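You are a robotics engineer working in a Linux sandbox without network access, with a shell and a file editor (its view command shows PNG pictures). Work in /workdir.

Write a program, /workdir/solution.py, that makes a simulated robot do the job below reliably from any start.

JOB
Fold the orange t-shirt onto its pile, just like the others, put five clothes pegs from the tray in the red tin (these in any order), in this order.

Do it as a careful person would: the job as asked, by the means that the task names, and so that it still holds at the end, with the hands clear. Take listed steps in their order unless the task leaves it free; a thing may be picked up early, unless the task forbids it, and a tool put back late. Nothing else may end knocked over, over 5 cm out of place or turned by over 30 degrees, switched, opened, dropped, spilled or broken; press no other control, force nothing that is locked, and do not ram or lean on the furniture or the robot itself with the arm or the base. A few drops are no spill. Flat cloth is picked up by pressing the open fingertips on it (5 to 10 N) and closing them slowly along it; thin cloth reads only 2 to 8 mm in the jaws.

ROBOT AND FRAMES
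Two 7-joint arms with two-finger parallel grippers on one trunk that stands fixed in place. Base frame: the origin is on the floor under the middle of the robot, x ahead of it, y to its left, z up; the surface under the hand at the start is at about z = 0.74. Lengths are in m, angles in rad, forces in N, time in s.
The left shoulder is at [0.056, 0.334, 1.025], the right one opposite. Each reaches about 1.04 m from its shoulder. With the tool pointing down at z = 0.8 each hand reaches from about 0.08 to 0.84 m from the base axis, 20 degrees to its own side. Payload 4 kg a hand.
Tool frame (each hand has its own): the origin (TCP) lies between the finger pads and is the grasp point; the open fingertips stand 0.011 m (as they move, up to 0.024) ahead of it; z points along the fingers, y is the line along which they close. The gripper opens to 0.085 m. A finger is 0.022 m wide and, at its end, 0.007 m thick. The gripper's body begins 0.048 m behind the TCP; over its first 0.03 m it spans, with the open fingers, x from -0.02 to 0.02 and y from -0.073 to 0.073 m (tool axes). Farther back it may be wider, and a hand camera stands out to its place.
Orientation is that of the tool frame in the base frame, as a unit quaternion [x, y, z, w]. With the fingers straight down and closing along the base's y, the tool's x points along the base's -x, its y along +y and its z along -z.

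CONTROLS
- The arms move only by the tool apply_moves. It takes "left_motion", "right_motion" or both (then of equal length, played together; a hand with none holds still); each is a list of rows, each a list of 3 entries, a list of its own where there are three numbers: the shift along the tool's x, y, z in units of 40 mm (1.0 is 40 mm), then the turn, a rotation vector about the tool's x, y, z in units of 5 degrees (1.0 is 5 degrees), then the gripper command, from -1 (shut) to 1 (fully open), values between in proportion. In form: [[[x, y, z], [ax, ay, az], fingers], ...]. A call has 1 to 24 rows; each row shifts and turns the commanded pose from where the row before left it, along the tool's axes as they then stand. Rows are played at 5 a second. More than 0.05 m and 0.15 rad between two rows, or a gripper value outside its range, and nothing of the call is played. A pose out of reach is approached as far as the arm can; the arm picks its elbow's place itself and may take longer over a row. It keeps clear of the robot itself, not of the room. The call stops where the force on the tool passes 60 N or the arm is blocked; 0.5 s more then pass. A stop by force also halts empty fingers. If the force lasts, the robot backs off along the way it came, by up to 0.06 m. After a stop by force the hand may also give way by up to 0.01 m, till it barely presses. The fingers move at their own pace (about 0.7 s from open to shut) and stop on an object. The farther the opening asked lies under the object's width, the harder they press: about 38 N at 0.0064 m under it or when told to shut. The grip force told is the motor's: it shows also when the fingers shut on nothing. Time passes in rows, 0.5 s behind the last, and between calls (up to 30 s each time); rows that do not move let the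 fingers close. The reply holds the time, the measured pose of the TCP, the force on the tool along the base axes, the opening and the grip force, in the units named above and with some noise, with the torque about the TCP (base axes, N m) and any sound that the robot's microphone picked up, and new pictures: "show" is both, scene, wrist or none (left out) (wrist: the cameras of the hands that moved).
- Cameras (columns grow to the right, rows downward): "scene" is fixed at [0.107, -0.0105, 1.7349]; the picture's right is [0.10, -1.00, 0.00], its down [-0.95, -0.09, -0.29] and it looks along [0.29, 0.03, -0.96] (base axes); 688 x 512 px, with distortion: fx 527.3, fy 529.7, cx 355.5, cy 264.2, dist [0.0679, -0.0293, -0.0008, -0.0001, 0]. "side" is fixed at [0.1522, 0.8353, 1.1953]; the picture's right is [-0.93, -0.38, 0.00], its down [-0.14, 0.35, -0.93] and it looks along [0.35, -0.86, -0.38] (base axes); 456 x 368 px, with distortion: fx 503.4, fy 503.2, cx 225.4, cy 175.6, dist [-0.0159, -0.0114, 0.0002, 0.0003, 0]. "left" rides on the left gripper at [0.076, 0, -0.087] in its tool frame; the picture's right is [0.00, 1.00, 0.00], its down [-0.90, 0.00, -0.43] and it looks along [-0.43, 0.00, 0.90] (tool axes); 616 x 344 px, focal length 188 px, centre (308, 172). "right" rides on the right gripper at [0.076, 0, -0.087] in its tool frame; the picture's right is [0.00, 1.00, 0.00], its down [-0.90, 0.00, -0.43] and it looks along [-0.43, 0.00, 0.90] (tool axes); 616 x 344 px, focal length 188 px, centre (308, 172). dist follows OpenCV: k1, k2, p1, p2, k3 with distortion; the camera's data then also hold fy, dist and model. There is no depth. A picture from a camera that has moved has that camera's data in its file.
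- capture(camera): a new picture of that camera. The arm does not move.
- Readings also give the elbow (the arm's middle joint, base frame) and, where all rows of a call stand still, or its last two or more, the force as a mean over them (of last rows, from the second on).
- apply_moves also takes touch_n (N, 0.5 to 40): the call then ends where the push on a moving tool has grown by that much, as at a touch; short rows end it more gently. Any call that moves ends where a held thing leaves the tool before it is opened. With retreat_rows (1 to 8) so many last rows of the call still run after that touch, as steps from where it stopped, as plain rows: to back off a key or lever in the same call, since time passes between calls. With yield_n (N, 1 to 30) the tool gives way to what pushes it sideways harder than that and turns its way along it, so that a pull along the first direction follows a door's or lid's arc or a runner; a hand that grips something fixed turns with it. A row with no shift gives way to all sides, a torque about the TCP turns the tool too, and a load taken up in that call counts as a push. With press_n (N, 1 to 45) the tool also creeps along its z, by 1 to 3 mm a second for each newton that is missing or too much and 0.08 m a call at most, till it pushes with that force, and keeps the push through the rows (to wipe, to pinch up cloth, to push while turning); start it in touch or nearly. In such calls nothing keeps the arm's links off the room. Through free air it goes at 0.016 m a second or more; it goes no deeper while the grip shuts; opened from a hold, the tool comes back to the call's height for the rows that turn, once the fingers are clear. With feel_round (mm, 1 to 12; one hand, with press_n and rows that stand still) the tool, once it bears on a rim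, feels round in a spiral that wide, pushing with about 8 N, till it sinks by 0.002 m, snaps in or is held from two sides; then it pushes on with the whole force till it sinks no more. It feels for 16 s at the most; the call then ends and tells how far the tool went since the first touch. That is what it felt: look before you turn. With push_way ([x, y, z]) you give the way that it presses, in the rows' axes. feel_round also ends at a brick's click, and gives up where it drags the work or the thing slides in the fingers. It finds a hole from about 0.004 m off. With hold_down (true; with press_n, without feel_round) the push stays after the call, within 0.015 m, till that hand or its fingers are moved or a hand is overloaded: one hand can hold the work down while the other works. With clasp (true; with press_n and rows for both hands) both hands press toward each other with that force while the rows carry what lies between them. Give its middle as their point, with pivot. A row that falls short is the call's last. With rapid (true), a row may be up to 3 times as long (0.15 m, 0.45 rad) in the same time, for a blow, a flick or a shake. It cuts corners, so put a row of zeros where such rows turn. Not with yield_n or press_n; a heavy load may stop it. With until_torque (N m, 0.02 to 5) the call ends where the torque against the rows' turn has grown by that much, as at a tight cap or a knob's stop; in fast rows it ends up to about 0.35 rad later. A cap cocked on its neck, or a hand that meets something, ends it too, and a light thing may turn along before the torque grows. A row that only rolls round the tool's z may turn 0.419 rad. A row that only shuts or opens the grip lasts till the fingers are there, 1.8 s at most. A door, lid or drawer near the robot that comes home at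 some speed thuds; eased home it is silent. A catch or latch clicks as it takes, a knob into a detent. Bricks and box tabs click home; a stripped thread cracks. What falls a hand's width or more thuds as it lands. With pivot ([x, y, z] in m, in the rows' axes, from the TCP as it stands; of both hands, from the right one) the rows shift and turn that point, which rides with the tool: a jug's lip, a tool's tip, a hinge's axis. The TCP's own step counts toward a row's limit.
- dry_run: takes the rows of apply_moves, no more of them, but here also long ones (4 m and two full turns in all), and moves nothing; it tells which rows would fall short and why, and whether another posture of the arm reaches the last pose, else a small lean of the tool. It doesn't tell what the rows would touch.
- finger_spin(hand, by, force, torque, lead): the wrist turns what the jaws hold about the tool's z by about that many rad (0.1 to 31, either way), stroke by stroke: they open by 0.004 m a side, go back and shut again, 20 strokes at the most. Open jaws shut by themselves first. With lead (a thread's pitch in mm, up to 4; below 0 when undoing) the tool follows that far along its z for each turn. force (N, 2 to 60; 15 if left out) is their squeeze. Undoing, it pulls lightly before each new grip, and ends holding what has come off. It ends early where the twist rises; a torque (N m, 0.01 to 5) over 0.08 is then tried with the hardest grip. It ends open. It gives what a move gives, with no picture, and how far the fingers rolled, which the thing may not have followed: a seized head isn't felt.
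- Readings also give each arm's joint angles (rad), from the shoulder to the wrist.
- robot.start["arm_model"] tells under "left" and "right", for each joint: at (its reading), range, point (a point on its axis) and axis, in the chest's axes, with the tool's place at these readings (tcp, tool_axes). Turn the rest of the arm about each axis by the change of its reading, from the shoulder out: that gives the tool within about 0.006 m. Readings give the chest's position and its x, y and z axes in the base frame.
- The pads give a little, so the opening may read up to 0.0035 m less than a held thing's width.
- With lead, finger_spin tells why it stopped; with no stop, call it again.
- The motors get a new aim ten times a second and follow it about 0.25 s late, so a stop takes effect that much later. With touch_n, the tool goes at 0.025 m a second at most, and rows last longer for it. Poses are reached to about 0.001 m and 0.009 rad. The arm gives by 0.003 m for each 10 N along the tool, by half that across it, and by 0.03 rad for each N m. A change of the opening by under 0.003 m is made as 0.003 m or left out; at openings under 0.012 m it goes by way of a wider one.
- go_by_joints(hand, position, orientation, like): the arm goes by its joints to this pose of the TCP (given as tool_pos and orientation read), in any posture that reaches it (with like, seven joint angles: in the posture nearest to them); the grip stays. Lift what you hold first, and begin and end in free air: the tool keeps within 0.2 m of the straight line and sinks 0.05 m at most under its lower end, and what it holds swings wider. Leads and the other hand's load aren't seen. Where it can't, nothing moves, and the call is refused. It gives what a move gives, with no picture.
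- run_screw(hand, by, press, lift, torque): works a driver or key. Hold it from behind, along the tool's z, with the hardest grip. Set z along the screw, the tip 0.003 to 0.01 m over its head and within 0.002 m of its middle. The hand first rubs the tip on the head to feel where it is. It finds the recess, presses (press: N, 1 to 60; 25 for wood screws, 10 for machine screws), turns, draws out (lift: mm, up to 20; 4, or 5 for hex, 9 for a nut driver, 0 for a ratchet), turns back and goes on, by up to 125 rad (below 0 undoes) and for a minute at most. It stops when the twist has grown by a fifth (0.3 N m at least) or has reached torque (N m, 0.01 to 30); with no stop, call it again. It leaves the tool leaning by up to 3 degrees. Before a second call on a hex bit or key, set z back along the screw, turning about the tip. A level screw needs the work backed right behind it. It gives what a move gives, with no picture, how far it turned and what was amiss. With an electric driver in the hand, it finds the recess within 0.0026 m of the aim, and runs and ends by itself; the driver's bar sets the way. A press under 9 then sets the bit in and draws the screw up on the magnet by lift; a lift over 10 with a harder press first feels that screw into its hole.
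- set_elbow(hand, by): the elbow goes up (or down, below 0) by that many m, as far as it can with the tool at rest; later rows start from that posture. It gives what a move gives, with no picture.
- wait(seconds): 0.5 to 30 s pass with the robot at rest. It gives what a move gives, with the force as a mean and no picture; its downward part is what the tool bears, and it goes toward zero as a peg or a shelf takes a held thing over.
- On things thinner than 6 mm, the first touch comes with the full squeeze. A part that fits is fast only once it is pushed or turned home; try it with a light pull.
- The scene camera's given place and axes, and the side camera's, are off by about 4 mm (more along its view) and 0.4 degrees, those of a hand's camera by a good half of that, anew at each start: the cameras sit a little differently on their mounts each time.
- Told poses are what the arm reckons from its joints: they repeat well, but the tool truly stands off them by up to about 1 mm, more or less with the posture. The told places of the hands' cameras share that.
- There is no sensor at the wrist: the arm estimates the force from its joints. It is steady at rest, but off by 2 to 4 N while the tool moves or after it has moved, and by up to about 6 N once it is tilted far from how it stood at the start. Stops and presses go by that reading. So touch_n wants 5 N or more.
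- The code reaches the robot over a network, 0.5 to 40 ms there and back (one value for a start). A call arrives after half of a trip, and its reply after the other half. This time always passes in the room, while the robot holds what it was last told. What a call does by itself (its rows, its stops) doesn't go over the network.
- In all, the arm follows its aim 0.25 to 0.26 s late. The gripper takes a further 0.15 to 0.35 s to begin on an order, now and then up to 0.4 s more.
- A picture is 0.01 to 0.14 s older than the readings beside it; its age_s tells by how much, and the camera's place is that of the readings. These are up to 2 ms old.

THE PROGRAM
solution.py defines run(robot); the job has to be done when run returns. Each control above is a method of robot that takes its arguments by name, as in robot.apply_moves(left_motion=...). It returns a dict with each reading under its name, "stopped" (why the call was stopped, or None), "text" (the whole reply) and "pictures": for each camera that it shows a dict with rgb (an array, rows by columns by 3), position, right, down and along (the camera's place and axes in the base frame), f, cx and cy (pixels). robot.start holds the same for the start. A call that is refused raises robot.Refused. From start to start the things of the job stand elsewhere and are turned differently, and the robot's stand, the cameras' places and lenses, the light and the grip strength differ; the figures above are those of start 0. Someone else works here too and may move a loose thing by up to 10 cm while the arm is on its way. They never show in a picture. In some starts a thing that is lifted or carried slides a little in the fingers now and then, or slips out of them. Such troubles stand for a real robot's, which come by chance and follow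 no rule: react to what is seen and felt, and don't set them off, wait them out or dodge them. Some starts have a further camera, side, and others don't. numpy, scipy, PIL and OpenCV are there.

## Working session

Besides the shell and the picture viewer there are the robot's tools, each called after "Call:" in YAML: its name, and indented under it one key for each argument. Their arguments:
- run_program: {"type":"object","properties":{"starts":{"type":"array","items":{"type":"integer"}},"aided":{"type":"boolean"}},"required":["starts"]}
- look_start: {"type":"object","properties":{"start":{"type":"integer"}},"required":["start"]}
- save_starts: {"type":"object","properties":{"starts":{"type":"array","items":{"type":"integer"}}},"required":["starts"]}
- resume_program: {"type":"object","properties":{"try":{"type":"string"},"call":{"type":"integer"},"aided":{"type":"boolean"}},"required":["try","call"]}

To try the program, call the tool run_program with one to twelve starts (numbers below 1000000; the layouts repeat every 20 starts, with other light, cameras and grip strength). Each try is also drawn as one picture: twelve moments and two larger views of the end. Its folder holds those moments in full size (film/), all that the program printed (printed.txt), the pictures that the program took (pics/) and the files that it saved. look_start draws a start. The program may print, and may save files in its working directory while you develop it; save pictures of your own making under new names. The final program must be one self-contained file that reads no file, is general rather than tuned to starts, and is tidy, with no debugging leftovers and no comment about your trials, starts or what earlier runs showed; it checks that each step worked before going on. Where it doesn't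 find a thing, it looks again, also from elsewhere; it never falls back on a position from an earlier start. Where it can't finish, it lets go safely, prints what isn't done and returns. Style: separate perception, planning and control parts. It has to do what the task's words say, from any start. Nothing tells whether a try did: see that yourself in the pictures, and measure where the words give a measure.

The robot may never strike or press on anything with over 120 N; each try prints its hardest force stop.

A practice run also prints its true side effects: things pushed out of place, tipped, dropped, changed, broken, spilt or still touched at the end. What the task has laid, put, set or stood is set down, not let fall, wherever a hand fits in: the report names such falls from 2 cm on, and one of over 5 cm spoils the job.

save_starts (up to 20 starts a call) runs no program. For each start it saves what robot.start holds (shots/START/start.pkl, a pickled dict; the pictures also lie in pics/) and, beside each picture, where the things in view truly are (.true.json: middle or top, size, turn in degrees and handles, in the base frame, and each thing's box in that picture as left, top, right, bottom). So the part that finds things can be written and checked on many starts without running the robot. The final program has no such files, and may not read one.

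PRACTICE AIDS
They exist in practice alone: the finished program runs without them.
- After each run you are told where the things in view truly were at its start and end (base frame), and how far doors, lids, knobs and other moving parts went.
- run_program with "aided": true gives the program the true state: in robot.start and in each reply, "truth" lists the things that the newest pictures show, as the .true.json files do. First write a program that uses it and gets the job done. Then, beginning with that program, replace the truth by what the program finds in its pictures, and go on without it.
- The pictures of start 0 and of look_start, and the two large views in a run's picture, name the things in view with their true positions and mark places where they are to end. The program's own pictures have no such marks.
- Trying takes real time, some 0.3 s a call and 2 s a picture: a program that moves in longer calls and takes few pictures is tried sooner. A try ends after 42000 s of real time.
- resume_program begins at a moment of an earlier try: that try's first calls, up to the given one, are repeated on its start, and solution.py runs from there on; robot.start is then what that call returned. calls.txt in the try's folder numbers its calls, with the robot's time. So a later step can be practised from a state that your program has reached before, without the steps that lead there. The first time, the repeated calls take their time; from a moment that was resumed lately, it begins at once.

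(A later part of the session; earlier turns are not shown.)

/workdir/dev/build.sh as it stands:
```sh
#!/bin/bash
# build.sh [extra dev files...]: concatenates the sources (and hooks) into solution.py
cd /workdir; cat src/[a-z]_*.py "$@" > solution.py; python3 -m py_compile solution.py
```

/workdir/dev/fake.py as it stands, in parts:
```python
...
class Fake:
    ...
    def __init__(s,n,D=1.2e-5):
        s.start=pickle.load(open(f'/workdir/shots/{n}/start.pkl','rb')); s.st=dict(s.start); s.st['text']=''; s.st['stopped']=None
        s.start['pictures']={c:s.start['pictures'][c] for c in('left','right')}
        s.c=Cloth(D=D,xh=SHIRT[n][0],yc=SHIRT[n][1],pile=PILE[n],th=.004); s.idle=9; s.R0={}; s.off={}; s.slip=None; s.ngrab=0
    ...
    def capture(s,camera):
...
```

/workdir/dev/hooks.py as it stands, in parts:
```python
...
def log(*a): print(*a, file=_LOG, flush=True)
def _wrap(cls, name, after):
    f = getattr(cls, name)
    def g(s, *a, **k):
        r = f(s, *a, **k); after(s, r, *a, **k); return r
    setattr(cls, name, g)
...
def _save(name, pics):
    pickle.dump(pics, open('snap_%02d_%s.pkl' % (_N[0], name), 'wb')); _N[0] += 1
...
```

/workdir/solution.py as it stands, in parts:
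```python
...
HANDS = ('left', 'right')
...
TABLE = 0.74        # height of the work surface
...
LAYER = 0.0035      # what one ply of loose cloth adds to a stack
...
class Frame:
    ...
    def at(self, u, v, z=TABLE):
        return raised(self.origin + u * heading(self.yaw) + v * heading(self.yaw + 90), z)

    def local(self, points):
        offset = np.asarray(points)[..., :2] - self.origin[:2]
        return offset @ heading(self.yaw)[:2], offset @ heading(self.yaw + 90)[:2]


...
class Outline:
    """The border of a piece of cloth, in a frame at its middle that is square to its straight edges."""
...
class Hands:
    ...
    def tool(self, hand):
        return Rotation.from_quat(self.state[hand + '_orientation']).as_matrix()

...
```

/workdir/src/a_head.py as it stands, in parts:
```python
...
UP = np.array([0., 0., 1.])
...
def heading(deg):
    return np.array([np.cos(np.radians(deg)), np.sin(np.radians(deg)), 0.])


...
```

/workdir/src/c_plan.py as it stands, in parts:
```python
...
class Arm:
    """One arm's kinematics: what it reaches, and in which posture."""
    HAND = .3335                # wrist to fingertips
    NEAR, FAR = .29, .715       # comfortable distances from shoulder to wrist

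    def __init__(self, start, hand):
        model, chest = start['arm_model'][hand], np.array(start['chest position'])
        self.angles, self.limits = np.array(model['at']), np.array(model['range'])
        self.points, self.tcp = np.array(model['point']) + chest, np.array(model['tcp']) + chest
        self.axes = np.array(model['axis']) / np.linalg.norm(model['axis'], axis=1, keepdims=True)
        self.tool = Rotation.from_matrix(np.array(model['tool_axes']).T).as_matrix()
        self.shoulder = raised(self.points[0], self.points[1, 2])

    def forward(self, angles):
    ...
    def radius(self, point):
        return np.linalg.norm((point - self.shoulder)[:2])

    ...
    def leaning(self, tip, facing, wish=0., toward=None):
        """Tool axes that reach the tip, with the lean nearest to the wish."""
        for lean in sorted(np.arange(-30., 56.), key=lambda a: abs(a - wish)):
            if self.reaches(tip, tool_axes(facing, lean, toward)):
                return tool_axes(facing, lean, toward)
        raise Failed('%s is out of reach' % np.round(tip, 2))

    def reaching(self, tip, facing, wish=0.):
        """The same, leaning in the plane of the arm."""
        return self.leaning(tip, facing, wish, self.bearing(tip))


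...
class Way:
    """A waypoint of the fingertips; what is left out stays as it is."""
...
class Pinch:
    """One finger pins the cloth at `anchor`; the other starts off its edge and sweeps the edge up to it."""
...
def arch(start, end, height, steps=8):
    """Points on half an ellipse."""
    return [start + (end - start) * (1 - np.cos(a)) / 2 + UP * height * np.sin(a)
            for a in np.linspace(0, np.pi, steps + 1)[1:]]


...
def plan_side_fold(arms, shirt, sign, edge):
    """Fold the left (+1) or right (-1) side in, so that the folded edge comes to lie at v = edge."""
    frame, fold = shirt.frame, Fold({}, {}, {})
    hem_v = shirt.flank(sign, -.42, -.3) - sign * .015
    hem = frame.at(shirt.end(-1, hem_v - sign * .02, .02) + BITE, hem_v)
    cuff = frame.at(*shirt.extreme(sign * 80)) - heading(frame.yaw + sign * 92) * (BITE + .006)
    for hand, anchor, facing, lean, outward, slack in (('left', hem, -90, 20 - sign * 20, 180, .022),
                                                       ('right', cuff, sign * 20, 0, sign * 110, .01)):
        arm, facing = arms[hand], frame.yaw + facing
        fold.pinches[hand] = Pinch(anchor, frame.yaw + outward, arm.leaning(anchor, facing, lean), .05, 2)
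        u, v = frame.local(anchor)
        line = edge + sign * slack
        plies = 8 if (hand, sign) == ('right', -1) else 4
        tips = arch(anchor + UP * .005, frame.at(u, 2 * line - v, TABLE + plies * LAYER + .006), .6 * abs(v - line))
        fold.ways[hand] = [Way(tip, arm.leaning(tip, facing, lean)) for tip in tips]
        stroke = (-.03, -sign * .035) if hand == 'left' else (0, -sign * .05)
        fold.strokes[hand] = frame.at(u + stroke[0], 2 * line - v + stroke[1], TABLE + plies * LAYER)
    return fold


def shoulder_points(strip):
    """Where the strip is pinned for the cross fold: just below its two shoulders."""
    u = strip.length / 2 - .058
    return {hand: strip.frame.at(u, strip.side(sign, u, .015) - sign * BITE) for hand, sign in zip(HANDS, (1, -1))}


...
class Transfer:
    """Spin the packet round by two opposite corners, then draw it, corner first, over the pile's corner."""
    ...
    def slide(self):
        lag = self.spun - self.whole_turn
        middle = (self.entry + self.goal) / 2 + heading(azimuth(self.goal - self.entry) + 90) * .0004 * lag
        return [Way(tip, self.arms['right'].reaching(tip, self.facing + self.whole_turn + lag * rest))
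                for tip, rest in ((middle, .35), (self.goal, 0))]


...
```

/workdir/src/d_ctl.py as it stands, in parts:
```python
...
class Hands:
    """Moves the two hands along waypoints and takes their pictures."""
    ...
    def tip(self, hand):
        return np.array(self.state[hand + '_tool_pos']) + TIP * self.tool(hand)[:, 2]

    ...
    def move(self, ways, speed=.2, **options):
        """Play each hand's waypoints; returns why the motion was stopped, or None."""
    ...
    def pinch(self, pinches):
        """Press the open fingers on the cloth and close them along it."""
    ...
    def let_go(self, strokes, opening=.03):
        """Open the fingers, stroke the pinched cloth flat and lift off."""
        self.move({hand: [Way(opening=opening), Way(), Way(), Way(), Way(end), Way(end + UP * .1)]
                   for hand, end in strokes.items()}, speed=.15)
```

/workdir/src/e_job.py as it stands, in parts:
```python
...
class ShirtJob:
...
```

```bash
cd /workdir; tail -50 runs/006_start0/solution.py | head -30; cat runs/006_start0/log.txt | cut -c1-220 | head -30
```

```text
            if c == 'side' and c not in s.r.start['pictures']: continue
            r = s.r.capture(camera=c); out[c] = r['pictures'][c]
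        for t in r.get('truth', []):
            if t['name'] == 'orange t-shirt': log('   truth', t['own_corners'], t['neck'], t['top_z'])
        pickle.dump(out, open('snap_%02d_%s.pkl' % (s.n, name), 'wb')); s.n += 1
        return out
VAR = {  # keyed by the left hand's start y
 .3552: dict(w=.04, a=.046, mode='press', n=8),
 .3112: dict(w=.025, a=.032, mode='press', n=6),
 .2169: dict(w=.05, a=.035, mode='press', n=10),
 .2370: dict(w=.04, a=.046, mode='pos', n=8),
 .2641: dict(w=.04, a=.028, mode='both', n=8),
 .3424: dict(w=.04, a=.028, mode='pos', n=5),
}
def low(R, w): return -R[2, 2] * (finger_length(w) - TIP) + .011 * abs(R[2, 0])
def run(robot):
    v = VAR[min(VAR, key=lambda k: abs(k - robot.start['left_tool_pos'][1]))]; log(v)
    b = Bot(robot); Z = .74
    sh = [t for t in robot.start['truth'] if t['name'] == 'orange t-shirt'][0]
    xh = sh['own_corners'][0][0]; yc = sh['neck'][1]; hw = .135; w = v['w']
    b.by_joints('right', [.55, -.3, 1.05], tool_axes(0, 15)); b.by_joints('left', [.45, .15, 1.0], tool_axes(-90, 0))
    sg = 1
    G = {'left': (np.array([xh + v['a'], yc + sg * .234, Z]), -90, -heading(0)),
         'right': (np.array([xh + .53, yc + sg * .377, Z]) - heading(sg * 92) * (v['a'] + .006), sg * 20, heading(sg * 110))}
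    R = {h: tool_axes(f, b.kin[h].lean_for(p, f)) for h, (p, f, o) in G.items()}
    at = lambda h, ww, z: G[h][0] + G[h][2] * ww / 2 + UP * (z + low(R[h], ww))
    b.through({h: [(at(h, w, .1), R[h], w), (at(h, w, .014),)] for h in HANDS}, tag='over')
    ws = list(np.linspace(w, 0, v['n'] + 1)[1:])
    def closing(h, n0=0):
        p = b.tip(h)
{'w': 0.04, 'a': 0.046, 'mode': 'press', 'n': 8}
joints   t=8.0 real=29 | r tip=[0.5501, -0.3001, 1.0501] F=[1.6, 1.5, -2.4] w=0.0852 g=0
joints   t=13.4 real=44 | l tip=[0.4504, 0.1498, 1.0002] F=[0.5, 2.1, 1.4] w=0.0852 g=0
over     t=17.7 real=72 | l tip=[0.2593, 0.0333, 0.7516] F=[0.0, 0.4, 1.0] w=0.0404 g=0 | r tip=[0.76, 0.1426, 0.757] F=[0.3, -1.0, -1.2] w=0.0404 g=0
touch    t=19.0 real=133 | l tip=[0.2594, 0.0331, 0.7407] F=[-1.1, 1.1, 5.0] w=0.0404 g=0
     ! stopped in row 1 (left hand): the force on the tool changed by as much as was asked; the commanded pose now lies on the row's line, as far along as the tool got
touch    t=20.5 real=227 | r tip=[0.7593, 0.1433, 0.7448] F=[1.2, -1.1, 0.3] w=0.0404 g=0
     ! stopped in row 1 (right hand): the force on the tool changed by as much as was asked; the commanded pose now lies on the row's line, as far along as the tool got
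pinch    t=23.2 real=396 | l tip=[0.2792, 0.0323, 0.7423] F=[-1.4, 0.1, 8.5] w=0.0036 g=38
pinch    t=25.9 real=596 | r tip=[0.7666, 0.1285, 0.7459] F=[-1.9, 2.8, 7.0] w=0.0040 g=5
   truth [[0.233, -0.446, 0.742], [0.267, 0.047, 0.741], [0.786, 0.14, 0.756], [0.783, -0.56, 0.741]] [0.912, -0.197, 0.742] 0.757
up       t=28.5 real=701 | l tip=[0.2796, -0.0641, 0.8086] F=[-0.6, -0.4, 0.4] w=0.0036 g=38 | r tip=[0.7643, -0.0671, 0.8579] F=[0.2, -1.9, -2.7] w=0.0040 g=4
   truth [[0.233, -0.447, 0.742], [0.272, -0.05, 0.795], [0.785, -0.057, 0.868], [0.783, -0.56, 0.741]] [0.912, -0.197, 0.742] 0.868
down     t=31.2 real=793 | l tip=[0.2793, -0.1649, 0.7604] F=[0.3, -0.9, 2.0] w=0.0036 g=38 | r tip=[0.7651, -0.2562, 0.7614] F=[0.2, 0.4, -2.3] w=0.0040 g=4
   truth [[0.233, -0.447, 0.742], [0.266, -0.149, 0.756], [0.785, -0.245, 0.771], [0.783, -0.56, 0.741]] [0.912, -0.198, 0.742] 0.773
free     t=33.4 real=844 | l tip=[0.2794, -0.1643, 0.8607] F=[-0.5, 0.0, 1.9] w=0.0304 g=0 | r tip=[0.7645, -0.2571, 0.8614] F=[0.0, -0.6, -2.5] w=0.0300 g=0
look     t=36.5 real=856 | l tip=[0.3497, 0.0995, 1.0497] F=[-1.9, 0.9, 1.8] w=0.0852 g=0 | r tip=[0.6196, -0.2492, 1.0995] F=[-0.5, -0.7, -1.6] w=0.0852 g=0
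   truth [[0.233, -0.447, 0.742], [0.262, -0.153, 0.755], [0.785, -0.249, 0.774], [0.783, -0.56, 0.741]] [0.912, -0.197, 0.742] 0.782
wait     t=38.1 real=864 | l tip=[0.3497, 0.0995, 1.0497] F=[-1.9, 1.0, 1.9] w=0.0852 g=0 | r tip=[0.6196, -0.2492, 1.0994] F=[-0.5, -0.6, -1.4] w=0.0852 g=0
wait     t=39.6 real=868 | l tip=[0.3497, 0.0995, 1.0497] F=[-1.9, 1.0, 1.9] w=0.0852 g=0 | r tip=[0.6196, -0.2492, 1.0994] F=[-0.5, -0.7, -1.5] w=0.0852 g=0
```

```bash
cd /workdir; python3 - <<'E'
import pickle
for n in range(20):
    s=pickle.load(open(f'shots/{n}/start.pkl','rb')); print(n,s['left_tool_pos'][1],'side' in s['pictures'],end=' | ')
E
cat >> dev/hooks.py <<'E'
def _truth(r):
    for t in r.get('truth', []):
        if t['name'] == 'orange t-shirt': log('   truth', t['own_corners'], t['neck'], t['top_z'], t['lies_open'])
def snap(s, name, cams=('scene', 'side', 'left', 'right')):
    rs = {c: s.robot.capture(camera=c) for c in cams if c in s.robot.start['pictures']}
    _save(name, {c: r['pictures'][c] for c, r in rs.items()}); _truth(list(rs.values())[-1])
_wrap(Hands, 'pinch', lambda s, r, *a, **k: snap(s, 'pinch'))
_let_go = Hands.let_go
def _lg(s, *a, **k):
    snap(s, 'down'); return _let_go(s, *a, **k)
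Hands.let_go = _lg
E
cat > dev/v7.py <<'E'

VAR = {0: (1, .045, .065), 3: (0, .045, .065), 6: (1, .055, .075), 8: (0, .04, .06), 17: (1, .04, .06), 19: (0, .055, .075)}
KEY = KEYS
_run = run
def run(robot):
    n = min(KEY, key=lambda k: abs(KEY[k] - robot.start['left_tool_pos'][1]))
    brush, Transfer.BITE, Transfer.OPENING = VAR[n]; log('variant', n, VAR[n])
    if not brush:
        def plain(s, strokes, opening=.03):
            snap(s, 'down')
            s.move({hand: [Way(opening=opening), Way(), Way(), Way(), Way(s.tip(hand) + UP * .1)] for hand in strokes}, speed=.15)
        Hands.let_go = plain
    spin = Transfer.spin
    def transfer(self, packet):
        hands, plan = self.hands, Transfer(self.arms, packet, self.pile, self.pile_top)
        log('spun', plan.spun, plan.whole_turn)
        hands.pinch(plan.pinches)
        ways = plan.spin()
        for a, b in ((0, 6), (6, 12), (12, 17)):
            hands.move({h: w[a:b] for h, w in ways.items()}, speed=.17)
            if b < 17: snap(hands, 'spin')
        hands.let_go({'left': hands.tip('left') + heading(plan.facing + plan.spun + 90) * .03 + UP * .01}, .05)
        for w in plan.slide():
            hands.move({'right': [w]}, speed=.12)
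            snap(hands, 'slide')
        hands.let_go({'right': plan.goal - heading(self.pile.frame.yaw) * .03 + UP * .012}, .05)
    ShirtJob.transfer = transfer
    def fold(self, fold):
        self.hands.pinch(fold.pinches)
        if len(fold.ways['left']) > 8:
            self.hands.move({h: w[:7] for h, w in fold.ways.items()}, speed=.17); snap(self.hands, 'mid')
            self.hands.move({h: w[7:] for h, w in fold.ways.items()}, speed=.17)
        else: self.hands.move(fold.ways, speed=.17)
        self.hands.let_go(fold.strokes)
    ShirtJob.fold = fold
    _run(robot)
E
python3 - <<'E'
import pickle
K={n:pickle.load(open(f'/workdir/shots/{n}/start.pkl','rb'))['left_tool_pos'][1] for n in (0,3,6,8,17,19)}
s=open('/workdir/dev/v7.py').read().replace('KEYS',repr(K)); open('/workdir/dev/v7.py','w').write(s); print(K)
E
dev/build.sh dev/hooks.py dev/v7.py && timeout 500 python3 dev/fake.py 6 19 2>&1 | tail -5; tail -3 /tmp/fk/6/log.txt | cut -c1-200
```

```text
0 0.3552 True | 1 0.2801 True | 2 0.3112 True | 3 0.2008 True | 4 0.2128 True | 5 0.2169 True | 6 0.3758 True | 7 0.2391 True | 8 0.5146 True | 9 0.237 True | 10 0.3366 True | 11 0.2641 True | 12 0.3424 True | 13 0.3593 True | 14 0.2325 True | 15 0.3683 True | 16 0.2189 True | 17 0.2521 True | 18 0.2933 True | 19 0.2874 True | {0: 0.3552, 3: 0.2008, 6: 0.3758, 8: 0.5146, 17: 0.2521, 19: 0.2874}
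    return self._map_async(func, iterable, mapstar, chunksize).get()
           ~~~~~~~~~~~~~~~~~~~~~~~~~~~~~~~~~~~~~~~~~~~~~~~~~~~~~~~^^
    raise self._value
solution.Failed: [0.86 0.23 0.74] is out of reach
     ! 
LOOK mid [ 0.56  -0.604] yaw 15.1 0.353 x 0.278 flanks 0.137 -0.138 area 0.0941 hidden 0.00
SHIRT mid [ 0.683 -0.102] yaw 0.1 0.694 x 0.744 flanks 0.249 -0.248 area 0.3616 hidden 0.09 pile top 0.7800
```

```bash
cd /workdir; ls runs | tail -3; tail -2 /tmp/fk/19/log.txt | cut -c1-200; tail -2 /tmp/fk/6/log.txt | cut -c1-200
```

```text
006_start2
006_start5
006_start9
     ! 
LOOK mid [ 0.549 -0.662] yaw -0.0 0.406 x 0.292 flanks 0.140 -0.142 area 0.1076 hidden 0.00
LOOK mid [ 0.56  -0.604] yaw 15.1 0.353 x 0.278 flanks 0.137 -0.138 area 0.0941 hidden 0.00
SHIRT mid [ 0.683 -0.102] yaw 0.1 0.694 x 0.744 flanks 0.249 -0.248 area 0.3616 hidden 0.09 pile top 0.7800
```

```bash
cd /workdir; python3 - <<'E'
s=open('src/c_plan.py').read()
a=s.index("    for hand, anchor, facing, lean, outward, slack in")
b=s.index("def shoulder_points")
s=s[:a]+'''    landing = frame.at(frame.local(cuff)[0], 2 * edge - frame.local(cuff)[1])
    far_hand, near_hand = sorted(HANDS, key=lambda hand: max(arms[hand].radius(cuff), arms[hand].radius(landing)))
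    own_side = 1 if near_hand == 'left' else -1
    for hand, anchor, facing, lean, outward, slack, plies, stroke in (
            (near_hand, hem, -90 * own_side, 0 if sign == own_side else 40, 180, .022, 4, (-.03, -sign * .035)),
            (far_hand, cuff, sign * 20, 0, sign * 110, .01, 6 - 2 * sign, (0, -sign * .05))):
        arm, facing = arms[hand], frame.yaw + facing
        fold.pinches[hand] = Pinch(anchor, frame.yaw + outward, arm.leaning(anchor, facing, lean), .05, 2)
        u, v = frame.local(anchor)
        line = edge + sign * slack
        tips = arch(anchor + UP * .005, frame.at(u, 2 * line - v, TABLE + plies * LAYER + .006), .6 * abs(v - line))
        fold.ways[hand] = [Way(tip, arm.reaching(tip, facing) if hand == far_hand and tip is not tips[0] else arm.leaning(tip, facing, lean)) for tip in tips]
        fold.strokes[hand] = frame.at(u + stroke[0], 2 * line - v + stroke[1], TABLE + plies * LAYER)
    return fold


'''+s[b:]
s=s.replace("[Way(tip, arm.reaching(tip, facing) if hand == far_hand and tip is not tips[0] else arm.leaning(tip, facing, lean)) for tip in tips]","[Way(tip, arm.leaning(tip, facing, lean)) for tip in tips]")
s=s.replace("        arm, facing = arms[hand], frame.yaw + facing\n        fold.pinches[hand] = Pinch(anchor, frame.yaw + outward, arm.leaning(anchor, facing, lean), .05, 2)","        arm, facing = arms[hand], frame.yaw + facing\n        fold.pinches[hand] = Pinch(anchor, frame.yaw + outward, arm.leaning(anchor, facing, lean), .05, 2)")
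open('src/c_plan.py','w').write(s)
E
cat > /tmp/t.py <<'E'
import sys,pickle,numpy as np
sys.path.insert(0,'/workdir'); import os; os.chdir('/tmp')
from solution import *
st=pickle.load(open('/workdir/shots/6/start.pkl','rb')); arms={h:Arm(st,h) for h in HANDS}
for xh,yc in ((.233,-.2),(.283,-.2),(.283,-.25),(.333,-.1),(.233,-.1),(.233,-.15),(.333,-.2),(.233,-.25),(.333,-.15)):
    P=[(0,.249),(.413,.249),(.53,.377),(.642,.21),(.7,.077),(.68,0)]; P=P+[(u,-v) for u,v in P[::-1][1:]]; P=np.array(P+P[:1])
    B=np.vstack([np.linspace(a,b,int(np.linalg.norm(b-a)/.002),endpoint=False) for a,b in zip(P,P[1:])]); B=np.c_[B+[xh,yc],B[:,0]*0+.74]
    o=Outline(B,.3,0)
    for sg in (1,-1):
        try:
            f=plan_side_fold(arms,o,sg,sg*.137); print(xh,yc,sg,[(h,[int(np.degrees(np.arccos(-w.tool[2,2]))) for w in f.ways[h]][::7],round(max(arms[h].radius(w.tip) for w in f.ways[h]),2)) for h in f.ways])
        except Failed as e: print(xh,yc,sg,e)
E
dev/build.sh; python3 /tmp/t.py
```

```text
0.233 -0.2 1 [('left', [0, 0], np.float64(0.49)), ('right', [23, 0], np.float64(0.84))]
0.233 -0.2 -1 [('left', [39, 39], np.float64(0.79)), ('right', [3, 3], np.float64(0.73))]
0.283 -0.2 1 [('left', [0, 0], np.float64(0.52)), ('right', [31, 8], np.float64(0.88))]
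0.283 -0.2 -1 [('left', [39, 39], np.float64(0.8)), ('right', [12, 14], np.float64(0.78))]
0.283 -0.25 1 [('left', [0, 0], np.float64(0.56)), ('right', [25, 8], np.float64(0.85))]
0.283 -0.25 -1 [('left', [39, 39], np.float64(0.85)), ('right', [15, 10], np.float64(0.79))]
0.333 -0.1 1 [ 0.86 -0.09  0.84] is out of reach
0.333 -0.1 -1 [('left', [39, 39], np.float64(0.73)), ('right', [17, 34], np.float64(0.85))]
0.233 -0.1 1 [ 0.76 -0.14  0.76] is out of reach
0.233 -0.1 -1 [('left', [39, 39], np.float64(0.69)), ('right', [0, 10], np.float64(0.75))]
0.233 -0.15 1 [('left', [0, 0], np.float64(0.45)), ('right', [29, 1], np.float64(0.86))]
0.233 -0.15 -1 [('left', [39, 39], np.float64(0.74)), ('right', [1, 7], np.float64(0.74))]
0.333 -0.2 1 [('left', [0, 0], np.float64(0.54)), ('right', [40, 17], np.float64(0.92))]
0.333 -0.2 -1 [('left', [39, 39], np.float64(0.82)), ('right', [21, 24], np.float64(0.83))]
0.233 -0.25 1 [('left', [0, 0], np.float64(0.54)), ('right', [17, 0], np.float64(0.81))]
0.233 -0.25 -1 [('left', [39, 39], np.float64(0.83)), ('right', [7, 0], np.float64(0.74))]
0.333 -0.15 1 [('left', [0, 0], np.float64(0.5)), ('right', [46, 18], np.float64(0.95))]
0.333 -0.15 -1 [('left', [39, 39], np.float64(0.77)), ('right', [18, 27], np.float64(0.83))]
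```

```bash
cd /workdir; python3 - <<'E'
s=open('src/c_plan.py').read()
s=s.replace('''    landing = frame.at(frame.local(cuff)[0], 2 * edge - frame.local(cuff)[1])
    far_hand, near_hand = sorted(HANDS, key=lambda hand: max(arms[hand].radius(cuff), arms[hand].radius(landing)))
''','''    near_hand, far_hand = HANDS if arms['right'].radius(cuff) < Arm.SPAN else HANDS[::-1]
''')
s=s.replace("[Way(tip, arm.leaning(tip, facing, lean)) for tip in tips]","[Way(tip, arm.leaning(tip, facing, lean) if lean else arm.reaching(tip, facing)) for tip in tips]")
s=s.replace("    NEAR, FAR = .29, .715       # comfortable distances from shoulder to wrist\n","    NEAR, FAR = .29, .715       # comfortable distances from shoulder to wrist\n    SPAN = .96                  # how far out from the shoulder the fingers still work on the table\n")
open('src/c_plan.py','w').write(s)
E
dev/build.sh; python3 /tmp/t.py | grep -- "-0.1 "; dev/build.sh dev/hooks.py dev/v7.py && timeout 400 python3 dev/fake.py 6 17 2>&1 | tail -2; tail -1 /tmp/fk/6/log.txt | cut -c1-200;  tail -1 /tmp/fk/17/log.txt | cut -c1-200
```

```text
0.333 -0.1 1 [('right', [39, 39], np.float64(0.55)), ('left', [17, 41], np.float64(0.93))]
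0.333 -0.1 -1 [('left', [39, 39], np.float64(0.73)), ('right', [17, 24], np.float64(0.85))]
0.233 -0.1 1 [('left', [0, 0], np.float64(0.4)), ('right', [32, 3], np.float64(0.89))]
0.233 -0.1 -1 [('left', [39, 39], np.float64(0.69)), ('right', [0, 8], np.float64(0.75))]
LOOK mid [ 0.571 -0.604] yaw 14.1 0.368 x 0.296 flanks 0.143 -0.144 area 0.0957 hidden 0.00
LOOK mid [ 0.518 -0.75 ] yaw 7.2 0.377 x 0.295 flanks 0.143 -0.142 area 0.1021 hidden 0.00
```

Call:
run_program:
  starts: [0,3,6,8,17,19]
  aided: true

```text
start 0: the program ran to its end; ended at 153 s after 118 calls; force stops 0; side effects: none; picture: runs/007_start0/film.png
truly, at the start (base frame, m): orange t-shirt middle [0.6, -0.2, 0.742], its own corners (two of the hem, then the upper outer ends) [[0.233, -0.449, 0.742], [0.233, 0.049, 0.742], [0.782, 0.162, 0.741], [0.783, -0.562, 0.741]], the middle of its top edge [0.913, -0.2, 0.742], 100% lying open; clothes peg middle [0.431, 0.167, 0.752], turned -70.0 degrees; peg tin top [0.295, 0.132, 0.744], turned -82.0 degrees; clothes peg middle [0.545, 0.201, 0.752], turned -68.0 degrees; clothes peg middle [0.584, 0.213, 0.752], turned -76.0 degrees; clothes peg middle [0.469, 0.178, 0.752], turned -77.0 degrees; clothes peg middle [0.507, 0.19, 0.752], turned -71.0 degrees; tray middle [0.507, 0.19, 0.748], turned -73.0 degrees; red tin middle [0.295, 0.132, 0.762], turned -82.0 degrees
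truly, at the end (base frame, m): orange t-shirt middle [0.493, -0.642, 0.788], its own corners (two of the hem, then the upper outer ends) [[0.55, -0.537, 0.791], [0.562, -0.696, 0.795], [0.578, -0.585, 0.795], [0.582, -0.59, 0.782]], the middle of its top edge [0.685, -0.646, 0.742], 32% lying open; clothes peg middle [0.431, 0.167, 0.752], turned -70.0 degrees; peg tin top [0.295, 0.132, 0.744], turned -82.0 degrees; clothes peg middle [0.545, 0.201, 0.752], turned -68.0 degrees; clothes peg middle [0.584, 0.213, 0.752], turned -76.0 degrees; clothes peg middle [0.469, 0.178, 0.752], turned -77.0 degrees; clothes peg middle [0.507, 0.19, 0.752], turned -71.0 degrees; folded orange t-shirt middle [0.451, -0.678, 0.769], turned -88.0 degrees; tray middle [0.507, 0.19, 0.748], turned -73.0 degrees; folded orange t-shirt middle [0.461, -0.673, 0.75], turned -90.0 degrees; red tin middle [0.295, 0.132, 0.762], turned -82.0 degrees

start 3: the program ran to its end; ended at 146 s after 117 calls; force stops 1, the hardest at 62 N; side effects: none; picture: runs/007_start3/film.png
truly, at the start (base frame, m): orange t-shirt middle [0.65, -0.25, 0.742], its own corners (two of the hem, then the upper outer ends) [[0.283, -0.499, 0.742], [0.283, -0.001, 0.742], [0.832, 0.112, 0.741], [0.833, -0.612, 0.741]], the middle of its top edge [0.963, -0.25, 0.742], 100% lying open; clothes peg middle [0.601, 0.12, 0.752], turned -93.0 degrees; peg tin top [0.347, 0.129, 0.744], turned -86.0 degrees; clothes peg middle [0.562, 0.125, 0.752], turned -96.0 degrees; clothes peg middle [0.522, 0.131, 0.752], turned -102.0 degrees; clothes peg middle [0.483, 0.136, 0.752], turned -95.0 degrees; clothes peg middle [0.641, 0.115, 0.752], turned -101.0 degrees; tray middle [0.562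, 0.125, 0.748], turned -98.0 degrees; red tin middle [0.347, 0.129, 0.762], turned -86.0 degrees
truly, at the end (base frame, m): orange t-shirt middle [0.734, -0.343, 0.757], its own corners (two of the hem, then the upper outer ends) [[0.694, -0.303, 0.766], [0.809, -0.286, 0.752], [0.741, -0.303, 0.777], [0.751, -0.261, 0.759]], the middle of its top edge [0.777, -0.158, 0.742], 27% lying open; clothes peg middle [0.601, 0.12, 0.752], turned -93.0 degrees; peg tin top [0.347, 0.129, 0.744], turned -86.0 degrees; clothes peg middle [0.562, 0.125, 0.752], turned -96.0 degrees; clothes peg middle [0.522, 0.131, 0.752], turned -102.0 degrees; clothes peg middle [0.483, 0.136, 0.752], turned -95.0 degrees; clothes peg middle [0.641, 0.115, 0.752], turned -101.0 degrees; folded orange t-shirt middle [0.536, -0.751, 0.769], turned -85.0 degrees; folded orange t-shirt middle [0.531, -0.758, 0.75], turned -88.0 degrees; red tin middle [0.347, 0.129, 0.762], turned -86.0 degrees; tray middle [0.562, 0.125, 0.748], turned -98.0 degrees

start 6: the program ran to its end; ended at 162 s after 122 calls; force stops 0; side effects: none; picture: runs/007_start6/film.png
truly, at the start (base frame, m): orange t-shirt middle [0.7, -0.1, 0.742], its own corners (two of the hem, then the upper outer ends) [[0.333, -0.349, 0.742], [0.333, 0.149, 0.742], [0.882, 0.262, 0.741], [0.883, -0.462, 0.741]], the middle of its top edge [1.013, -0.1, 0.742], 100% lying open; clothes peg middle [0.556, 0.224, 0.752], turned -97.0 degrees; peg tin top [0.387, 0.238, 0.744], turned -99.0 degrees; clothes peg middle [0.596, 0.221, 0.752], turned -91.0 degrees; clothes peg middle [0.516, 0.226, 0.752], turned -90.0 degrees; clothes peg middle [0.676, 0.217, 0.752], turned -96.0 degrees; clothes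 peg middle [0.636, 0.219, 0.752], turned -88.0 degrees; red tin middle [0.387, 0.238, 0.762], turned -99.0 degrees; tray middle [0.596, 0.221, 0.748], turned -93.0 degrees
truly, at the end (base frame, m): orange t-shirt middle [0.592, -0.592, 0.787], its own corners (two of the hem, then the upper outer ends) [[0.647, -0.507, 0.789], [0.661, -0.607, 0.795], [0.681, -0.537, 0.788], [0.669, -0.5, 0.77]], the middle of its top edge [0.785, -0.568, 0.742], 32% lying open; clothes peg middle [0.556, 0.224, 0.752], turned -97.0 degrees; peg tin top [0.387, 0.238, 0.744], turned -99.0 degrees; clothes peg middle [0.596, 0.221, 0.752], turned -91.0 degrees; clothes peg middle [0.516, 0.226, 0.752], turned -90.0 degrees; clothes peg middle [0.676, 0.217, 0.752], turned -96.0 degrees; clothes peg middle [0.636, 0.219, 0.752], turned -88.0 degrees; folded orange t-shirt middle [0.526, -0.642, 0.769], turned -78.0 degrees; red tin middle [0.387, 0.238, 0.762], turned -99.0 degrees; folded orange t-shirt middle [0.55, -0.62, 0.75], turned -78.0 degrees; tray middle [0.596, 0.221, 0.748], turned -93.0 degrees

start 8: the program ran to its end; ended at 150 s after 116 calls; force stops 0; side effects: none; picture: runs/007_start8/film.png
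truly, at the start (base frame, m): orange t-shirt middle [0.6, -0.1, 0.742], its own corners (two of the hem, then the upper outer ends) [[0.233, -0.349, 0.742], [0.233, 0.149, 0.742], [0.782, 0.262, 0.741], [0.782, -0.462, 0.741]], the middle of its top edge [0.913, -0.1, 0.742], 100% lying open; clothes peg middle [0.609, 0.31, 0.752], turned -82.0 degrees; peg tin top [0.291, 0.273, 0.744], turned -106.0 degrees; clothes peg middle [0.492, 0.288, 0.752], turned -83.0 degrees; clothes peg middle [0.57, 0.303, 0.752], turned -74.0 degrees; clothes peg middle [0.452, 0.28, 0.752], turned -76.0 degrees; clothes peg middle [0.531, 0.295, 0.752], turned -77.0 degrees; tray middle [0.531, 0.295, 0.748], turned -79.0 degrees; red tin middle [0.291, 0.273, 0.762], turned -106.0 degrees
truly, at the end (base frame, m): orange t-shirt middle [0.455, -0.541, 0.792], its own corners (two of the hem, then the upper outer ends) [[0.528, -0.427, 0.795], [0.546, -0.63, 0.789], [0.515, -0.524, 0.788], [0.532, -0.517, 0.791]], the middle of its top edge [0.635, -0.562, 0.75], 30% lying open; clothes peg middle [0.609, 0.31, 0.752], turned -82.0 degrees; peg tin top [0.291, 0.273, 0.744], turned -106.0 degrees; clothes peg middle [0.492, 0.288, 0.752], turned -83.0 degrees; clothes peg middle [0.57, 0.303, 0.752], turned -74.0 degrees; clothes peg middle [0.452, 0.28, 0.752], turned -76.0 degrees; clothes peg middle [0.531, 0.295, 0.752], turned -77.0 degrees; folded orange t-shirt middle [0.444, -0.544, 0.769], turned -87.0 degrees; folded orange t-shirt middle [0.44, -0.549, 0.75], turned -90.0 degrees; red tin middle [0.291, 0.273, 0.762], turned -106.0 degrees; tray middle [0.531, 0.295, 0.748], turned -79.0 degrees

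start 17: the program ran to its end; ended at 149 s after 116 calls; force stops 0; side effects: none; picture: runs/007_start17/film.png
truly, at the start (base frame, m): orange t-shirt middle [0.6, -0.25, 0.742], its own corners (two of the hem, then the upper outer ends) [[0.233, -0.499, 0.742], [0.233, -0.001, 0.742], [0.782, 0.112, 0.741], [0.783, -0.612, 0.741]], the middle of its top edge [0.913, -0.25, 0.742], 100% lying open; clothes peg middle [0.541, 0.12, 0.752], turned -100.0 degrees; peg tin top [0.292, 0.107, 0.744], turned -81.0 degrees; clothes peg middle [0.58, 0.11, 0.752], turned -108.0 degrees; clothes peg middle [0.425, 0.151, 0.752], turned -102.0 degrees; clothes peg middle [0.464, 0.141, 0.752], turned -109.0 degrees; clothes peg middle [0.503, 0.13, 0.752], turned -103.0 degrees; tray middle [0.503, 0.13, 0.748], turned -105.0 degrees; red tin middle [0.292, 0.107, 0.762], turned -81.0 degrees
truly, at the end (base frame, m): orange t-shirt middle [0.535, -0.73, 0.788], its own corners (two of the hem, then the upper outer ends) [[0.59, -0.671, 0.796], [0.57, -0.818, 0.794], [0.612, -0.675, 0.799], [0.652, -0.697, 0.782]], the middle of its top edge [0.724, -0.706, 0.742], 30% lying open; clothes peg middle [0.541, 0.12, 0.752], turned -100.0 degrees; peg tin top [0.292, 0.107, 0.744], turned -81.0 degrees; clothes peg middle [0.58, 0.11, 0.752], turned -108.0 degrees; clothes peg middle [0.425, 0.151, 0.752], turned -102.0 degrees; clothes peg middle [0.464, 0.141, 0.752], turned -109.0 degrees; clothes peg middle [0.503, 0.13, 0.752], turned -103.0 degrees; folded orange t-shirt middle [0.492, -0.764, 0.769], turned -83.0 degrees; folded orange t-shirt middle [0.492, -0.765, 0.75], turned -86.0 degrees; tray middle [0.503, 0.13, 0.748],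 turned -105.0 degrees; red tin middle [0.292, 0.107, 0.762], turned -81.0 degrees

start 19: the program ran to its end; ended at 150 s after 119 calls; force stops 1, the hardest at 64 N; side effects: none; picture: runs/007_start19/film.png
truly, at the start (base frame, m): orange t-shirt middle [0.7, -0.2, 0.742], its own corners (two of the hem, then the upper outer ends) [[0.333, -0.449, 0.742], [0.333, 0.049, 0.742], [0.882, 0.162, 0.741], [0.882, -0.562, 0.741]], the middle of its top edge [1.013, -0.2, 0.742], 100% lying open; clothes peg middle [0.589, 0.192, 0.752], turned -102.0 degrees; peg tin top [0.426, 0.162, 0.744], turned -92.0 degrees; clothes peg middle [0.668, 0.181, 0.752], turned -93.0 degrees; clothes peg middle [0.629, 0.187, 0.752], turned -96.0 degrees; clothes peg middle [0.55, 0.198, 0.752], turned -95.0 degrees; clothes peg middle [0.708, 0.175, 0.752], turned -101.0 degrees; red tin middle [0.426, 0.162, 0.762], turned -92.0 degrees; tray middle [0.629, 0.187, 0.748], turned -98.0 degrees
truly, at the end (base frame, m): orange t-shirt middle [0.367, -0.202, 0.743], its own corners (two of the hem, then the upper outer ends) [[0.298, -0.29, 0.751], [0.303, -0.107, 0.752], [0.297, -0.222, 0.756], [0.288, -0.193, 0.724]], the middle of its top edge [0.255, -0.208, 0.619], 24% lying open; clothes peg middle [0.589, 0.192, 0.752], turned -102.0 degrees; peg tin top [0.426, 0.162, 0.744], turned -92.0 degrees; clothes peg middle [0.668, 0.181, 0.752], turned -93.0 degrees; clothes peg middle [0.629, 0.187, 0.752], turned -96.0 degrees; clothes peg middle [0.55, 0.198, 0.752], turned -95.0 degrees; clothes peg middle [0.708, 0.175, 0.752], turned -101.0 degrees; folded orange t-shirt middle [0.52, -0.666, 0.769], turned -91.0 degrees; folded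 orange t-shirt middle [0.514, -0.671, 0.75], turned -94.0 degrees; red tin middle [0.426, 0.162, 0.762], turned -92.0 degrees; tray middle [0.629, 0.187, 0.748], turned -98.0 degrees
```

```bash
cd /workdir; cut -c1-230 runs/007_start0/log.txt | grep -v "^view\|truth pile" | head -90; ls runs/007_start0
```

```text
variant 0 (1, 0.045, 0.065)
untwist      t=7.5 real=22 | l [0.42, 0.22, 1.05] F=[0.4, 1.2, 1.5] w=0.0852 g=0
untwist      t=14.5 real=43 | r [0.505, -0.42, 1.173] F=[0.4, 0.6, -1.9] w=0.0852 g=0
   truth [[0.233, -0.449, 0.742], [0.233, 0.049, 0.742], [0.782, 0.162, 0.741], [0.783, -0.562, 0.741]] [0.913, -0.2, 0.742] 0.747 1.0
   truth [[0.233, -0.449, 0.742], [0.233, 0.049, 0.742], [0.782, 0.162, 0.741], [0.783, -0.562, 0.741]] [0.913, -0.2, 0.742] 0.747 1.0
survey       t=20.1 real=66 | r [0.472, -0.681, 0.859] F=[0.8, -0.1, -0.8] w=0.0404 g=0
survey       t=21.1 real=70 | r [0.471, -0.68, 0.801] F=[-1.4, -1.6, -0.3] w=0.0404 g=0
survey       t=22.9 real=78 | r [0.47, -0.679, 0.777] F=[0.0, -1.3, 1.9] w=0.0404 g=0
     ! stopped in row 4 (right hand): the force on the tool changed by as much as was asked; the commanded pose now lies on the row's line, as far along as the tool got
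survey       t=24.2 real=83 | r [0.47, -0.679, 0.879] F=[0.8, -1.8, -2.7] w=0.0404 g=0
   truth [[0.233, -0.449, 0.742], [0.233, 0.049, 0.742], [0.782, 0.162, 0.741], [0.783, -0.562, 0.741]] [0.913, -0.2, 0.742] 0.747 1.0
   truth [[0.233, -0.449, 0.742], [0.233, 0.049, 0.742], [0.782, 0.162, 0.741], [0.783, -0.562, 0.741]] [0.913, -0.2, 0.742] 0.747 1.0
   truth [[0.233, -0.449, 0.742], [0.233, 0.049, 0.742], [0.782, 0.162, 0.741], [0.783, -0.562, 0.741]] [0.913, -0.2, 0.742] 0.747 1.0
   truth [[0.233, -0.449, 0.742], [0.233, 0.049, 0.742], [0.782, 0.162, 0.741], [0.783, -0.562, 0.741]] [0.913, -0.2, 0.742] 0.747 1.0
LOOK mid [ 0.471 -0.664] yaw 3.0 0.363 x 0.289 flanks 0.140 -0.141 area 0.0971 hidden 0.00
SHIRT mid [ 0.586 -0.202] yaw 0.1 0.704 x 0.756 flanks 0.247 -0.248 area 0.3556 hidden 0.16 pile top 0.7787
pinch        t=39.6 real=209 | l [0.248, 0.029, 0.742] F=[-0.5, -0.5, 1.9] w=0.0504 g=0 | r [0.757, 0.16, 0.747] F=[-1.1, -1.3, 0.7] w=0.0504 g=0
pinch        t=43.3 real=461 | l [0.273, 0.029, 0.742] F=[-2.6, -0.2, 5.6] w=0.0044 g=38 | r [0.769, 0.139, 0.745] F=[-1.3, 1.2, 6.2] w=0.0032 g=38
   truth [[0.233, -0.446, 0.742], [0.272, 0.046, 0.741], [0.788, 0.152, 0.754], [0.783, -0.559, 0.741]] [0.912, -0.196, 0.742] 0.757 1.0
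fold         t=47.7 real=881 | l [0.274, -0.108, 0.757] F=[-0.6, 0.4, 2.4] w=0.0044 g=37 | r [0.765, -0.241, 0.755] F=[0.1, -1.9, -0.6] w=0.0032 g=38
   truth [[0.233, -0.446, 0.742], [0.273, -0.091, 0.756], [0.787, -0.232, 0.753], [0.783, -0.559, 0.741]] [0.912, -0.196, 0.742] 0.771 0.78
let_go       t=51.1 real=1088 | l [0.243, -0.145, 0.854] F=[-0.6, 0.2, 0.7] w=0.0304 g=0 | r [0.766, -0.288, 0.854] F=[0.4, -1.2, 0.0] w=0.0300 g=0
   truth [[0.233, -0.446, 0.742], [0.251, -0.14, 0.781], [0.767, -0.294, 0.753], [0.783, -0.559, 0.741]] [0.912, -0.196, 0.742] 0.785 0.78
   truth [[0.233, -0.446, 0.742], [0.251, -0.14, 0.781], [0.767, -0.294, 0.753], [0.783, -0.559, 0.741]] [0.912, -0.196, 0.742] 0.785 0.78
   truth [[0.233, -0.446, 0.742], [0.251, -0.14, 0.781], [0.767, -0.294, 0.753], [0.783, -0.559, 0.741]] [0.912, -0.196, 0.742] 0.785 0.78
LOOK mid [ 0.583 -0.321] yaw -0.2 0.702 x 0.513 flanks 0.253 -0.128 area 0.2742 hidden 0.00
pinch        t=65.3 real=1151 | l [0.245, -0.432, 0.747] F=[1.2, 0.6, 2.0] w=0.0504 g=0 | r [0.758, -0.56, 0.743] F=[1.5, -0.8, -0.2] w=0.0500 g=0
pinch        t=68.9 real=1295 | l [0.268, -0.436, 0.749] F=[-0.7, -0.3, 5.6] w=0.0024 g=38 | r [0.764, -0.538, 0.742] F=[-0.2, -3.9, 8.0] w=0.0040 g=38
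   truth [[0.269, -0.442, 0.749], [0.25, -0.144, 0.781], [0.766, -0.297, 0.753], [0.781, -0.545, 0.742]] [0.911, -0.199, 0.742] 0.784 0.75
fold         t=73.5 real=1484 | l [0.27, -0.296, 0.757] F=[0.1, -0.7, 3.3] w=0.0024 g=37 | r [0.766, -0.171, 0.768] F=[-0.5, -1.0, -0.8] w=0.0040 g=38
   truth [[0.272, -0.302, 0.757], [0.25, -0.144, 0.781], [0.769, -0.27, 0.759], [0.785, -0.176, 0.767]] [0.911, -0.199, 0.742] 0.786 0.53
let_go       t=78.4 real=1593 | l [0.239, -0.261, 0.853] F=[-0.2, 0.5, 1.6] w=0.0304 g=0 | r [0.765, -0.123, 0.851] MISS 0.017 q=[0.286, 1.337, 0.195, 0.031, -0.194, 1.723, -0.637] F=[0.6, -1.0, -2.1] w=0.0300 g=0
     ! right hand out of reach, approached as far as the arm can: row 10 (row 10: joint 4 at its end (1 is at the shoulder); short by 0.017 m and 0.0 rad)
   truth [[0.258, -0.296, 0.766], [0.25, -0.144, 0.781], [0.769, -0.271, 0.758], [0.771, -0.147, 0.765]] [0.911, -0.199, 0.742] 0.784 0.53
LOOK mid [ 0.58  -0.211] yaw -0.0 0.700 x 0.286 flanks 0.141 -0.137 area 0.1884 hidden 0.00
pinch        t=87.0 real=1637 | l [0.878, -0.09, 0.749] F=[0.0, 1.5, 1.4] w=0.0504 g=0 | r [0.873, -0.332, 0.747] F=[0.8, -0.5, -1.7] w=0.0500 g=0
pinch        t=90.2 real=1746 | l [0.876, -0.115, 0.75] F=[1.9, 2.3, 6.8] w=0.0052 g=6 | r [0.871, -0.311, 0.747] F=[-0.1, -4.0, 6.0] w=0.0040 g=38
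   truth [[0.259, -0.294, 0.767], [0.254, -0.142, 0.781], [0.772, -0.271, 0.76], [0.776, -0.147, 0.765]] [0.912, -0.202, 0.742] 0.784 0.52
fold         t=95.2 real=1922 | l [0.472, -0.117, 1.02] F=[1.0, 0.7, 1.0] w=0.0048 g=4 | r [0.472, -0.309, 1.018] F=[3.1, -0.5, -1.9] w=0.0040 g=38
   truth [[0.26, -0.296, 0.766], [0.255, -0.14, 0.781], [0.411, -0.279, 0.896], [0.386, -0.215, 0.877]] [0.501, -0.199, 0.987] 1.043 0.25
fold         t=98.5 real=2056 | l [0.237, -0.116, 0.775] F=[-0.9, 0.4, 1.2] w=0.0048 g=4 | r [0.238, -0.309, 0.776] F=[1.1, -2.6, 0.8] w=0.0040 g=38
   truth [[0.255, -0.299, 0.75], [0.26, -0.151, 0.755], [0.24, -0.258, 0.754], [0.233, -0.235, 0.744]] [0.27, -0.199, 0.773] 0.806 0.26
let_go       t=102.3 real=2205 | l [0.198, -0.085, 0.868] F=[-1.1, 0.0, 0.8] w=0.0300 g=0 | r [0.198, -0.339, 0.868] F=[0.3, -0.8, -2.0] w=0.0300 g=0
   truth [[0.255, -0.299, 0.752], [0.26, -0.151, 0.757], [0.24, -0.258, 0.753], [0.233, -0.235, 0.744]] [0.244, -0.192, 0.767] 0.803 0.28
   truth [[0.255, -0.299, 0.752], [0.26, -0.151, 0.757], [0.24, -0.258, 0.753], [0.233, -0.235, 0.744]] [0.244, -0.192, 0.767] 0.803 0.28
   truth [[0.255, -0.299, 0.752], [0.26, -0.151, 0.757], [0.24, -0.258, 0.753], [0.233, -0.235, 0.744]] [0.244, -0.192, 0.767] 0.803 0.28
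   truth [[0.255, -0.299, 0.752], [0.26, -0.151, 0.757], [0.24, -0.258, 0.753], [0.233, -0.235, 0.744]] [0.244, -0.192, 0.767] 0.803 0.28
LOOK mid [ 0.33  -0.212] yaw 0.2 0.345 x 0.308 flanks 0.153 -0.150 area 0.1004 hidden 0.00
spun -162.26872621929706 -177.26872621929706
pinch        t=118.0 real=2550 | l [0.182, -0.311, 0.853] MISS 0.107 q=[1.489, 0.724, 0.187, 1.438, -0.209, 0.656, -2.716] F=[0.1, -0.7, 1.2] w=0.0652 g=0 | r [0.488, -0.085, 0.842] MISS 0.098 q=[0.15, 0.709, -0.604, 1.593, 0.461,
     ! left hand out of reach, approached as far as the arm can: row 18 (row 18: the arm would meet the robot's body; short by 0.023 m and 0.087 rad)
pinch        t=122.5 real=2708 | l [0.207, -0.33, 0.765] F=[0.3, -1.3, 1.4] w=0.0000 g=0 | r [0.456, -0.085, 0.749] F=[3.4, -2.9, 7.9] w=0.0072 g=23
   truth [[0.256, -0.297, 0.752], [0.262, -0.149, 0.758], [0.241, -0.257, 0.754], [0.235, -0.234, 0.744]] [0.241, -0.192, 0.768] 0.807 0.26
transfer     t=125.3 real=2835 | l [0.351, -0.208, 0.76] F=[-1.1, -0.6, 1.4] w=0.0000 g=0 | r [0.697, -0.244, 0.756] F=[-0.6, -0.3, -1.8] w=0.0064 g=20
   truth [[0.397, -0.22, 0.753], [0.514, -0.128, 0.758], [0.418, -0.184, 0.754], [0.431, -0.164, 0.743]] [0.469, -0.137, 0.768] 0.806 0.28
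transfer     t=128.3 real=2966 | l [0.624, -0.126, 0.76] F=[-0.7, -1.0, 2.0] w=0.0000 g=0 | r [0.76, -0.447, 0.773] F=[0.6, -1.1, -2.1] w=0.0060 g=19
   truth [[0.617, -0.184, 0.752], [0.758, -0.233, 0.758], [0.659, -0.181, 0.753], [0.682, -0.182, 0.743]] [0.727, -0.195, 0.766] 0.806 0.27
transfer     t=131.1 real=3060 | l [0.822, -0.218, 0.76] F=[0.3, -0.3, 2.2] w=0.0000 g=0 | r [0.661, -0.53, 0.794] F=[2.1, -0.7, -1.1] w=0.0052 g=38
   truth [[0.743, -0.246, 0.753], [0.809, -0.379, 0.758], [0.776, -0.273, 0.753], [0.79, -0.289, 0.743]] [0.87, -0.291, 0.757] 0.816 0.29
let_go       t=135.0 real=3175 | l [0.851, -0.209, 0.871] F=[-0.9, -0.3, 1.7] w=0.0500 g=0
transfer     t=138.1 real=3342 | r [0.51, -0.665, 0.795] F=[1.3, 1.9, 0.0] w=0.0052 g=38
   truth [[0.673, -0.406, 0.753], [0.698, -0.553, 0.758], [0.697, -0.443, 0.755], [0.707, -0.462, 0.744]] [0.789, -0.489, 0.759] 0.817 0.29
transfer     t=140.5 real=3432 | r [0.353, -0.794, 0.795] F=[2.5, -1.3, 0.3] w=0.0052 g=37
   truth [[0.55, -0.537, 0.791], [0.562, -0.697, 0.796], [0.578, -0.585, 0.795], [0.582, -0.591, 0.782]] [0.685, -0.646, 0.742] 0.817 0.31
   truth [[0.55, -0.537, 0.791], [0.562, -0.697, 0.796], [0.578, -0.585, 0.795], [0.582, -0.591, 0.782]] [0.685, -0.646, 0.742] 0.817 0.31
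let_go       t=143.7 real=3523 | r [0.322, -0.796, 0.907] F=[0.7, -1.1, -1.9] w=0.0500 g=0
   truth [[0.55, -0.537, 0.791], [0.562, -0.696, 0.795], [0.578, -0.585, 0.795], [0.582, -0.59, 0.782]] [0.685, -0.646, 0.742] 0.816 0.32
   truth [[0.55, -0.537, 0.791], [0.562, -0.696, 0.795], [0.578, -0.585, 0.795], [0.582, -0.59, 0.782]] [0.685, -0.646, 0.742] 0.816 0.32
   truth [[0.55, -0.537, 0.791], [0.562, -0.696, 0.795], [0.578, -0.585, 0.795], [0.582, -0.59, 0.782]] [0.685, -0.646, 0.742] 0.816 0.32
LOOK mid [ 0.484 -0.655] yaw 2.7 0.418 x 0.318 flanks 0.149 -0.157 area 0.1173 hidden 0.00
calls.txt
film
film.png
log.txt
pics
printed.txt
snap_00_look.pkl
snap_01_look.pkl
snap_02_look.pkl
snap_03_look.pkl
snap_04_look.pkl
snap_05_look.pkl
snap_06_pinch.pkl
snap_07_down.pkl
snap_08_look.pkl
snap_09_look.pkl
snap_10_look.pkl
snap_11_pinch.pkl
snap_12_down.pkl
snap_13_look.pkl
snap_14_pinch.pkl
snap_15_mid.pkl
snap_16_down.pkl
snap_17_look.pkl
snap_18_look.pkl
snap_19_look.pkl
snap_20_look.pkl
snap_21_pinch.pkl
snap_22_spin.pkl
snap_23_spin.pkl
snap_24_down.pkl
snap_25_slide.pkl
snap_26_slide.pkl
snap_27_down.pkl
snap_28_look.pkl
snap_29_look.pkl
snap_30_look.pkl
solution.py
```

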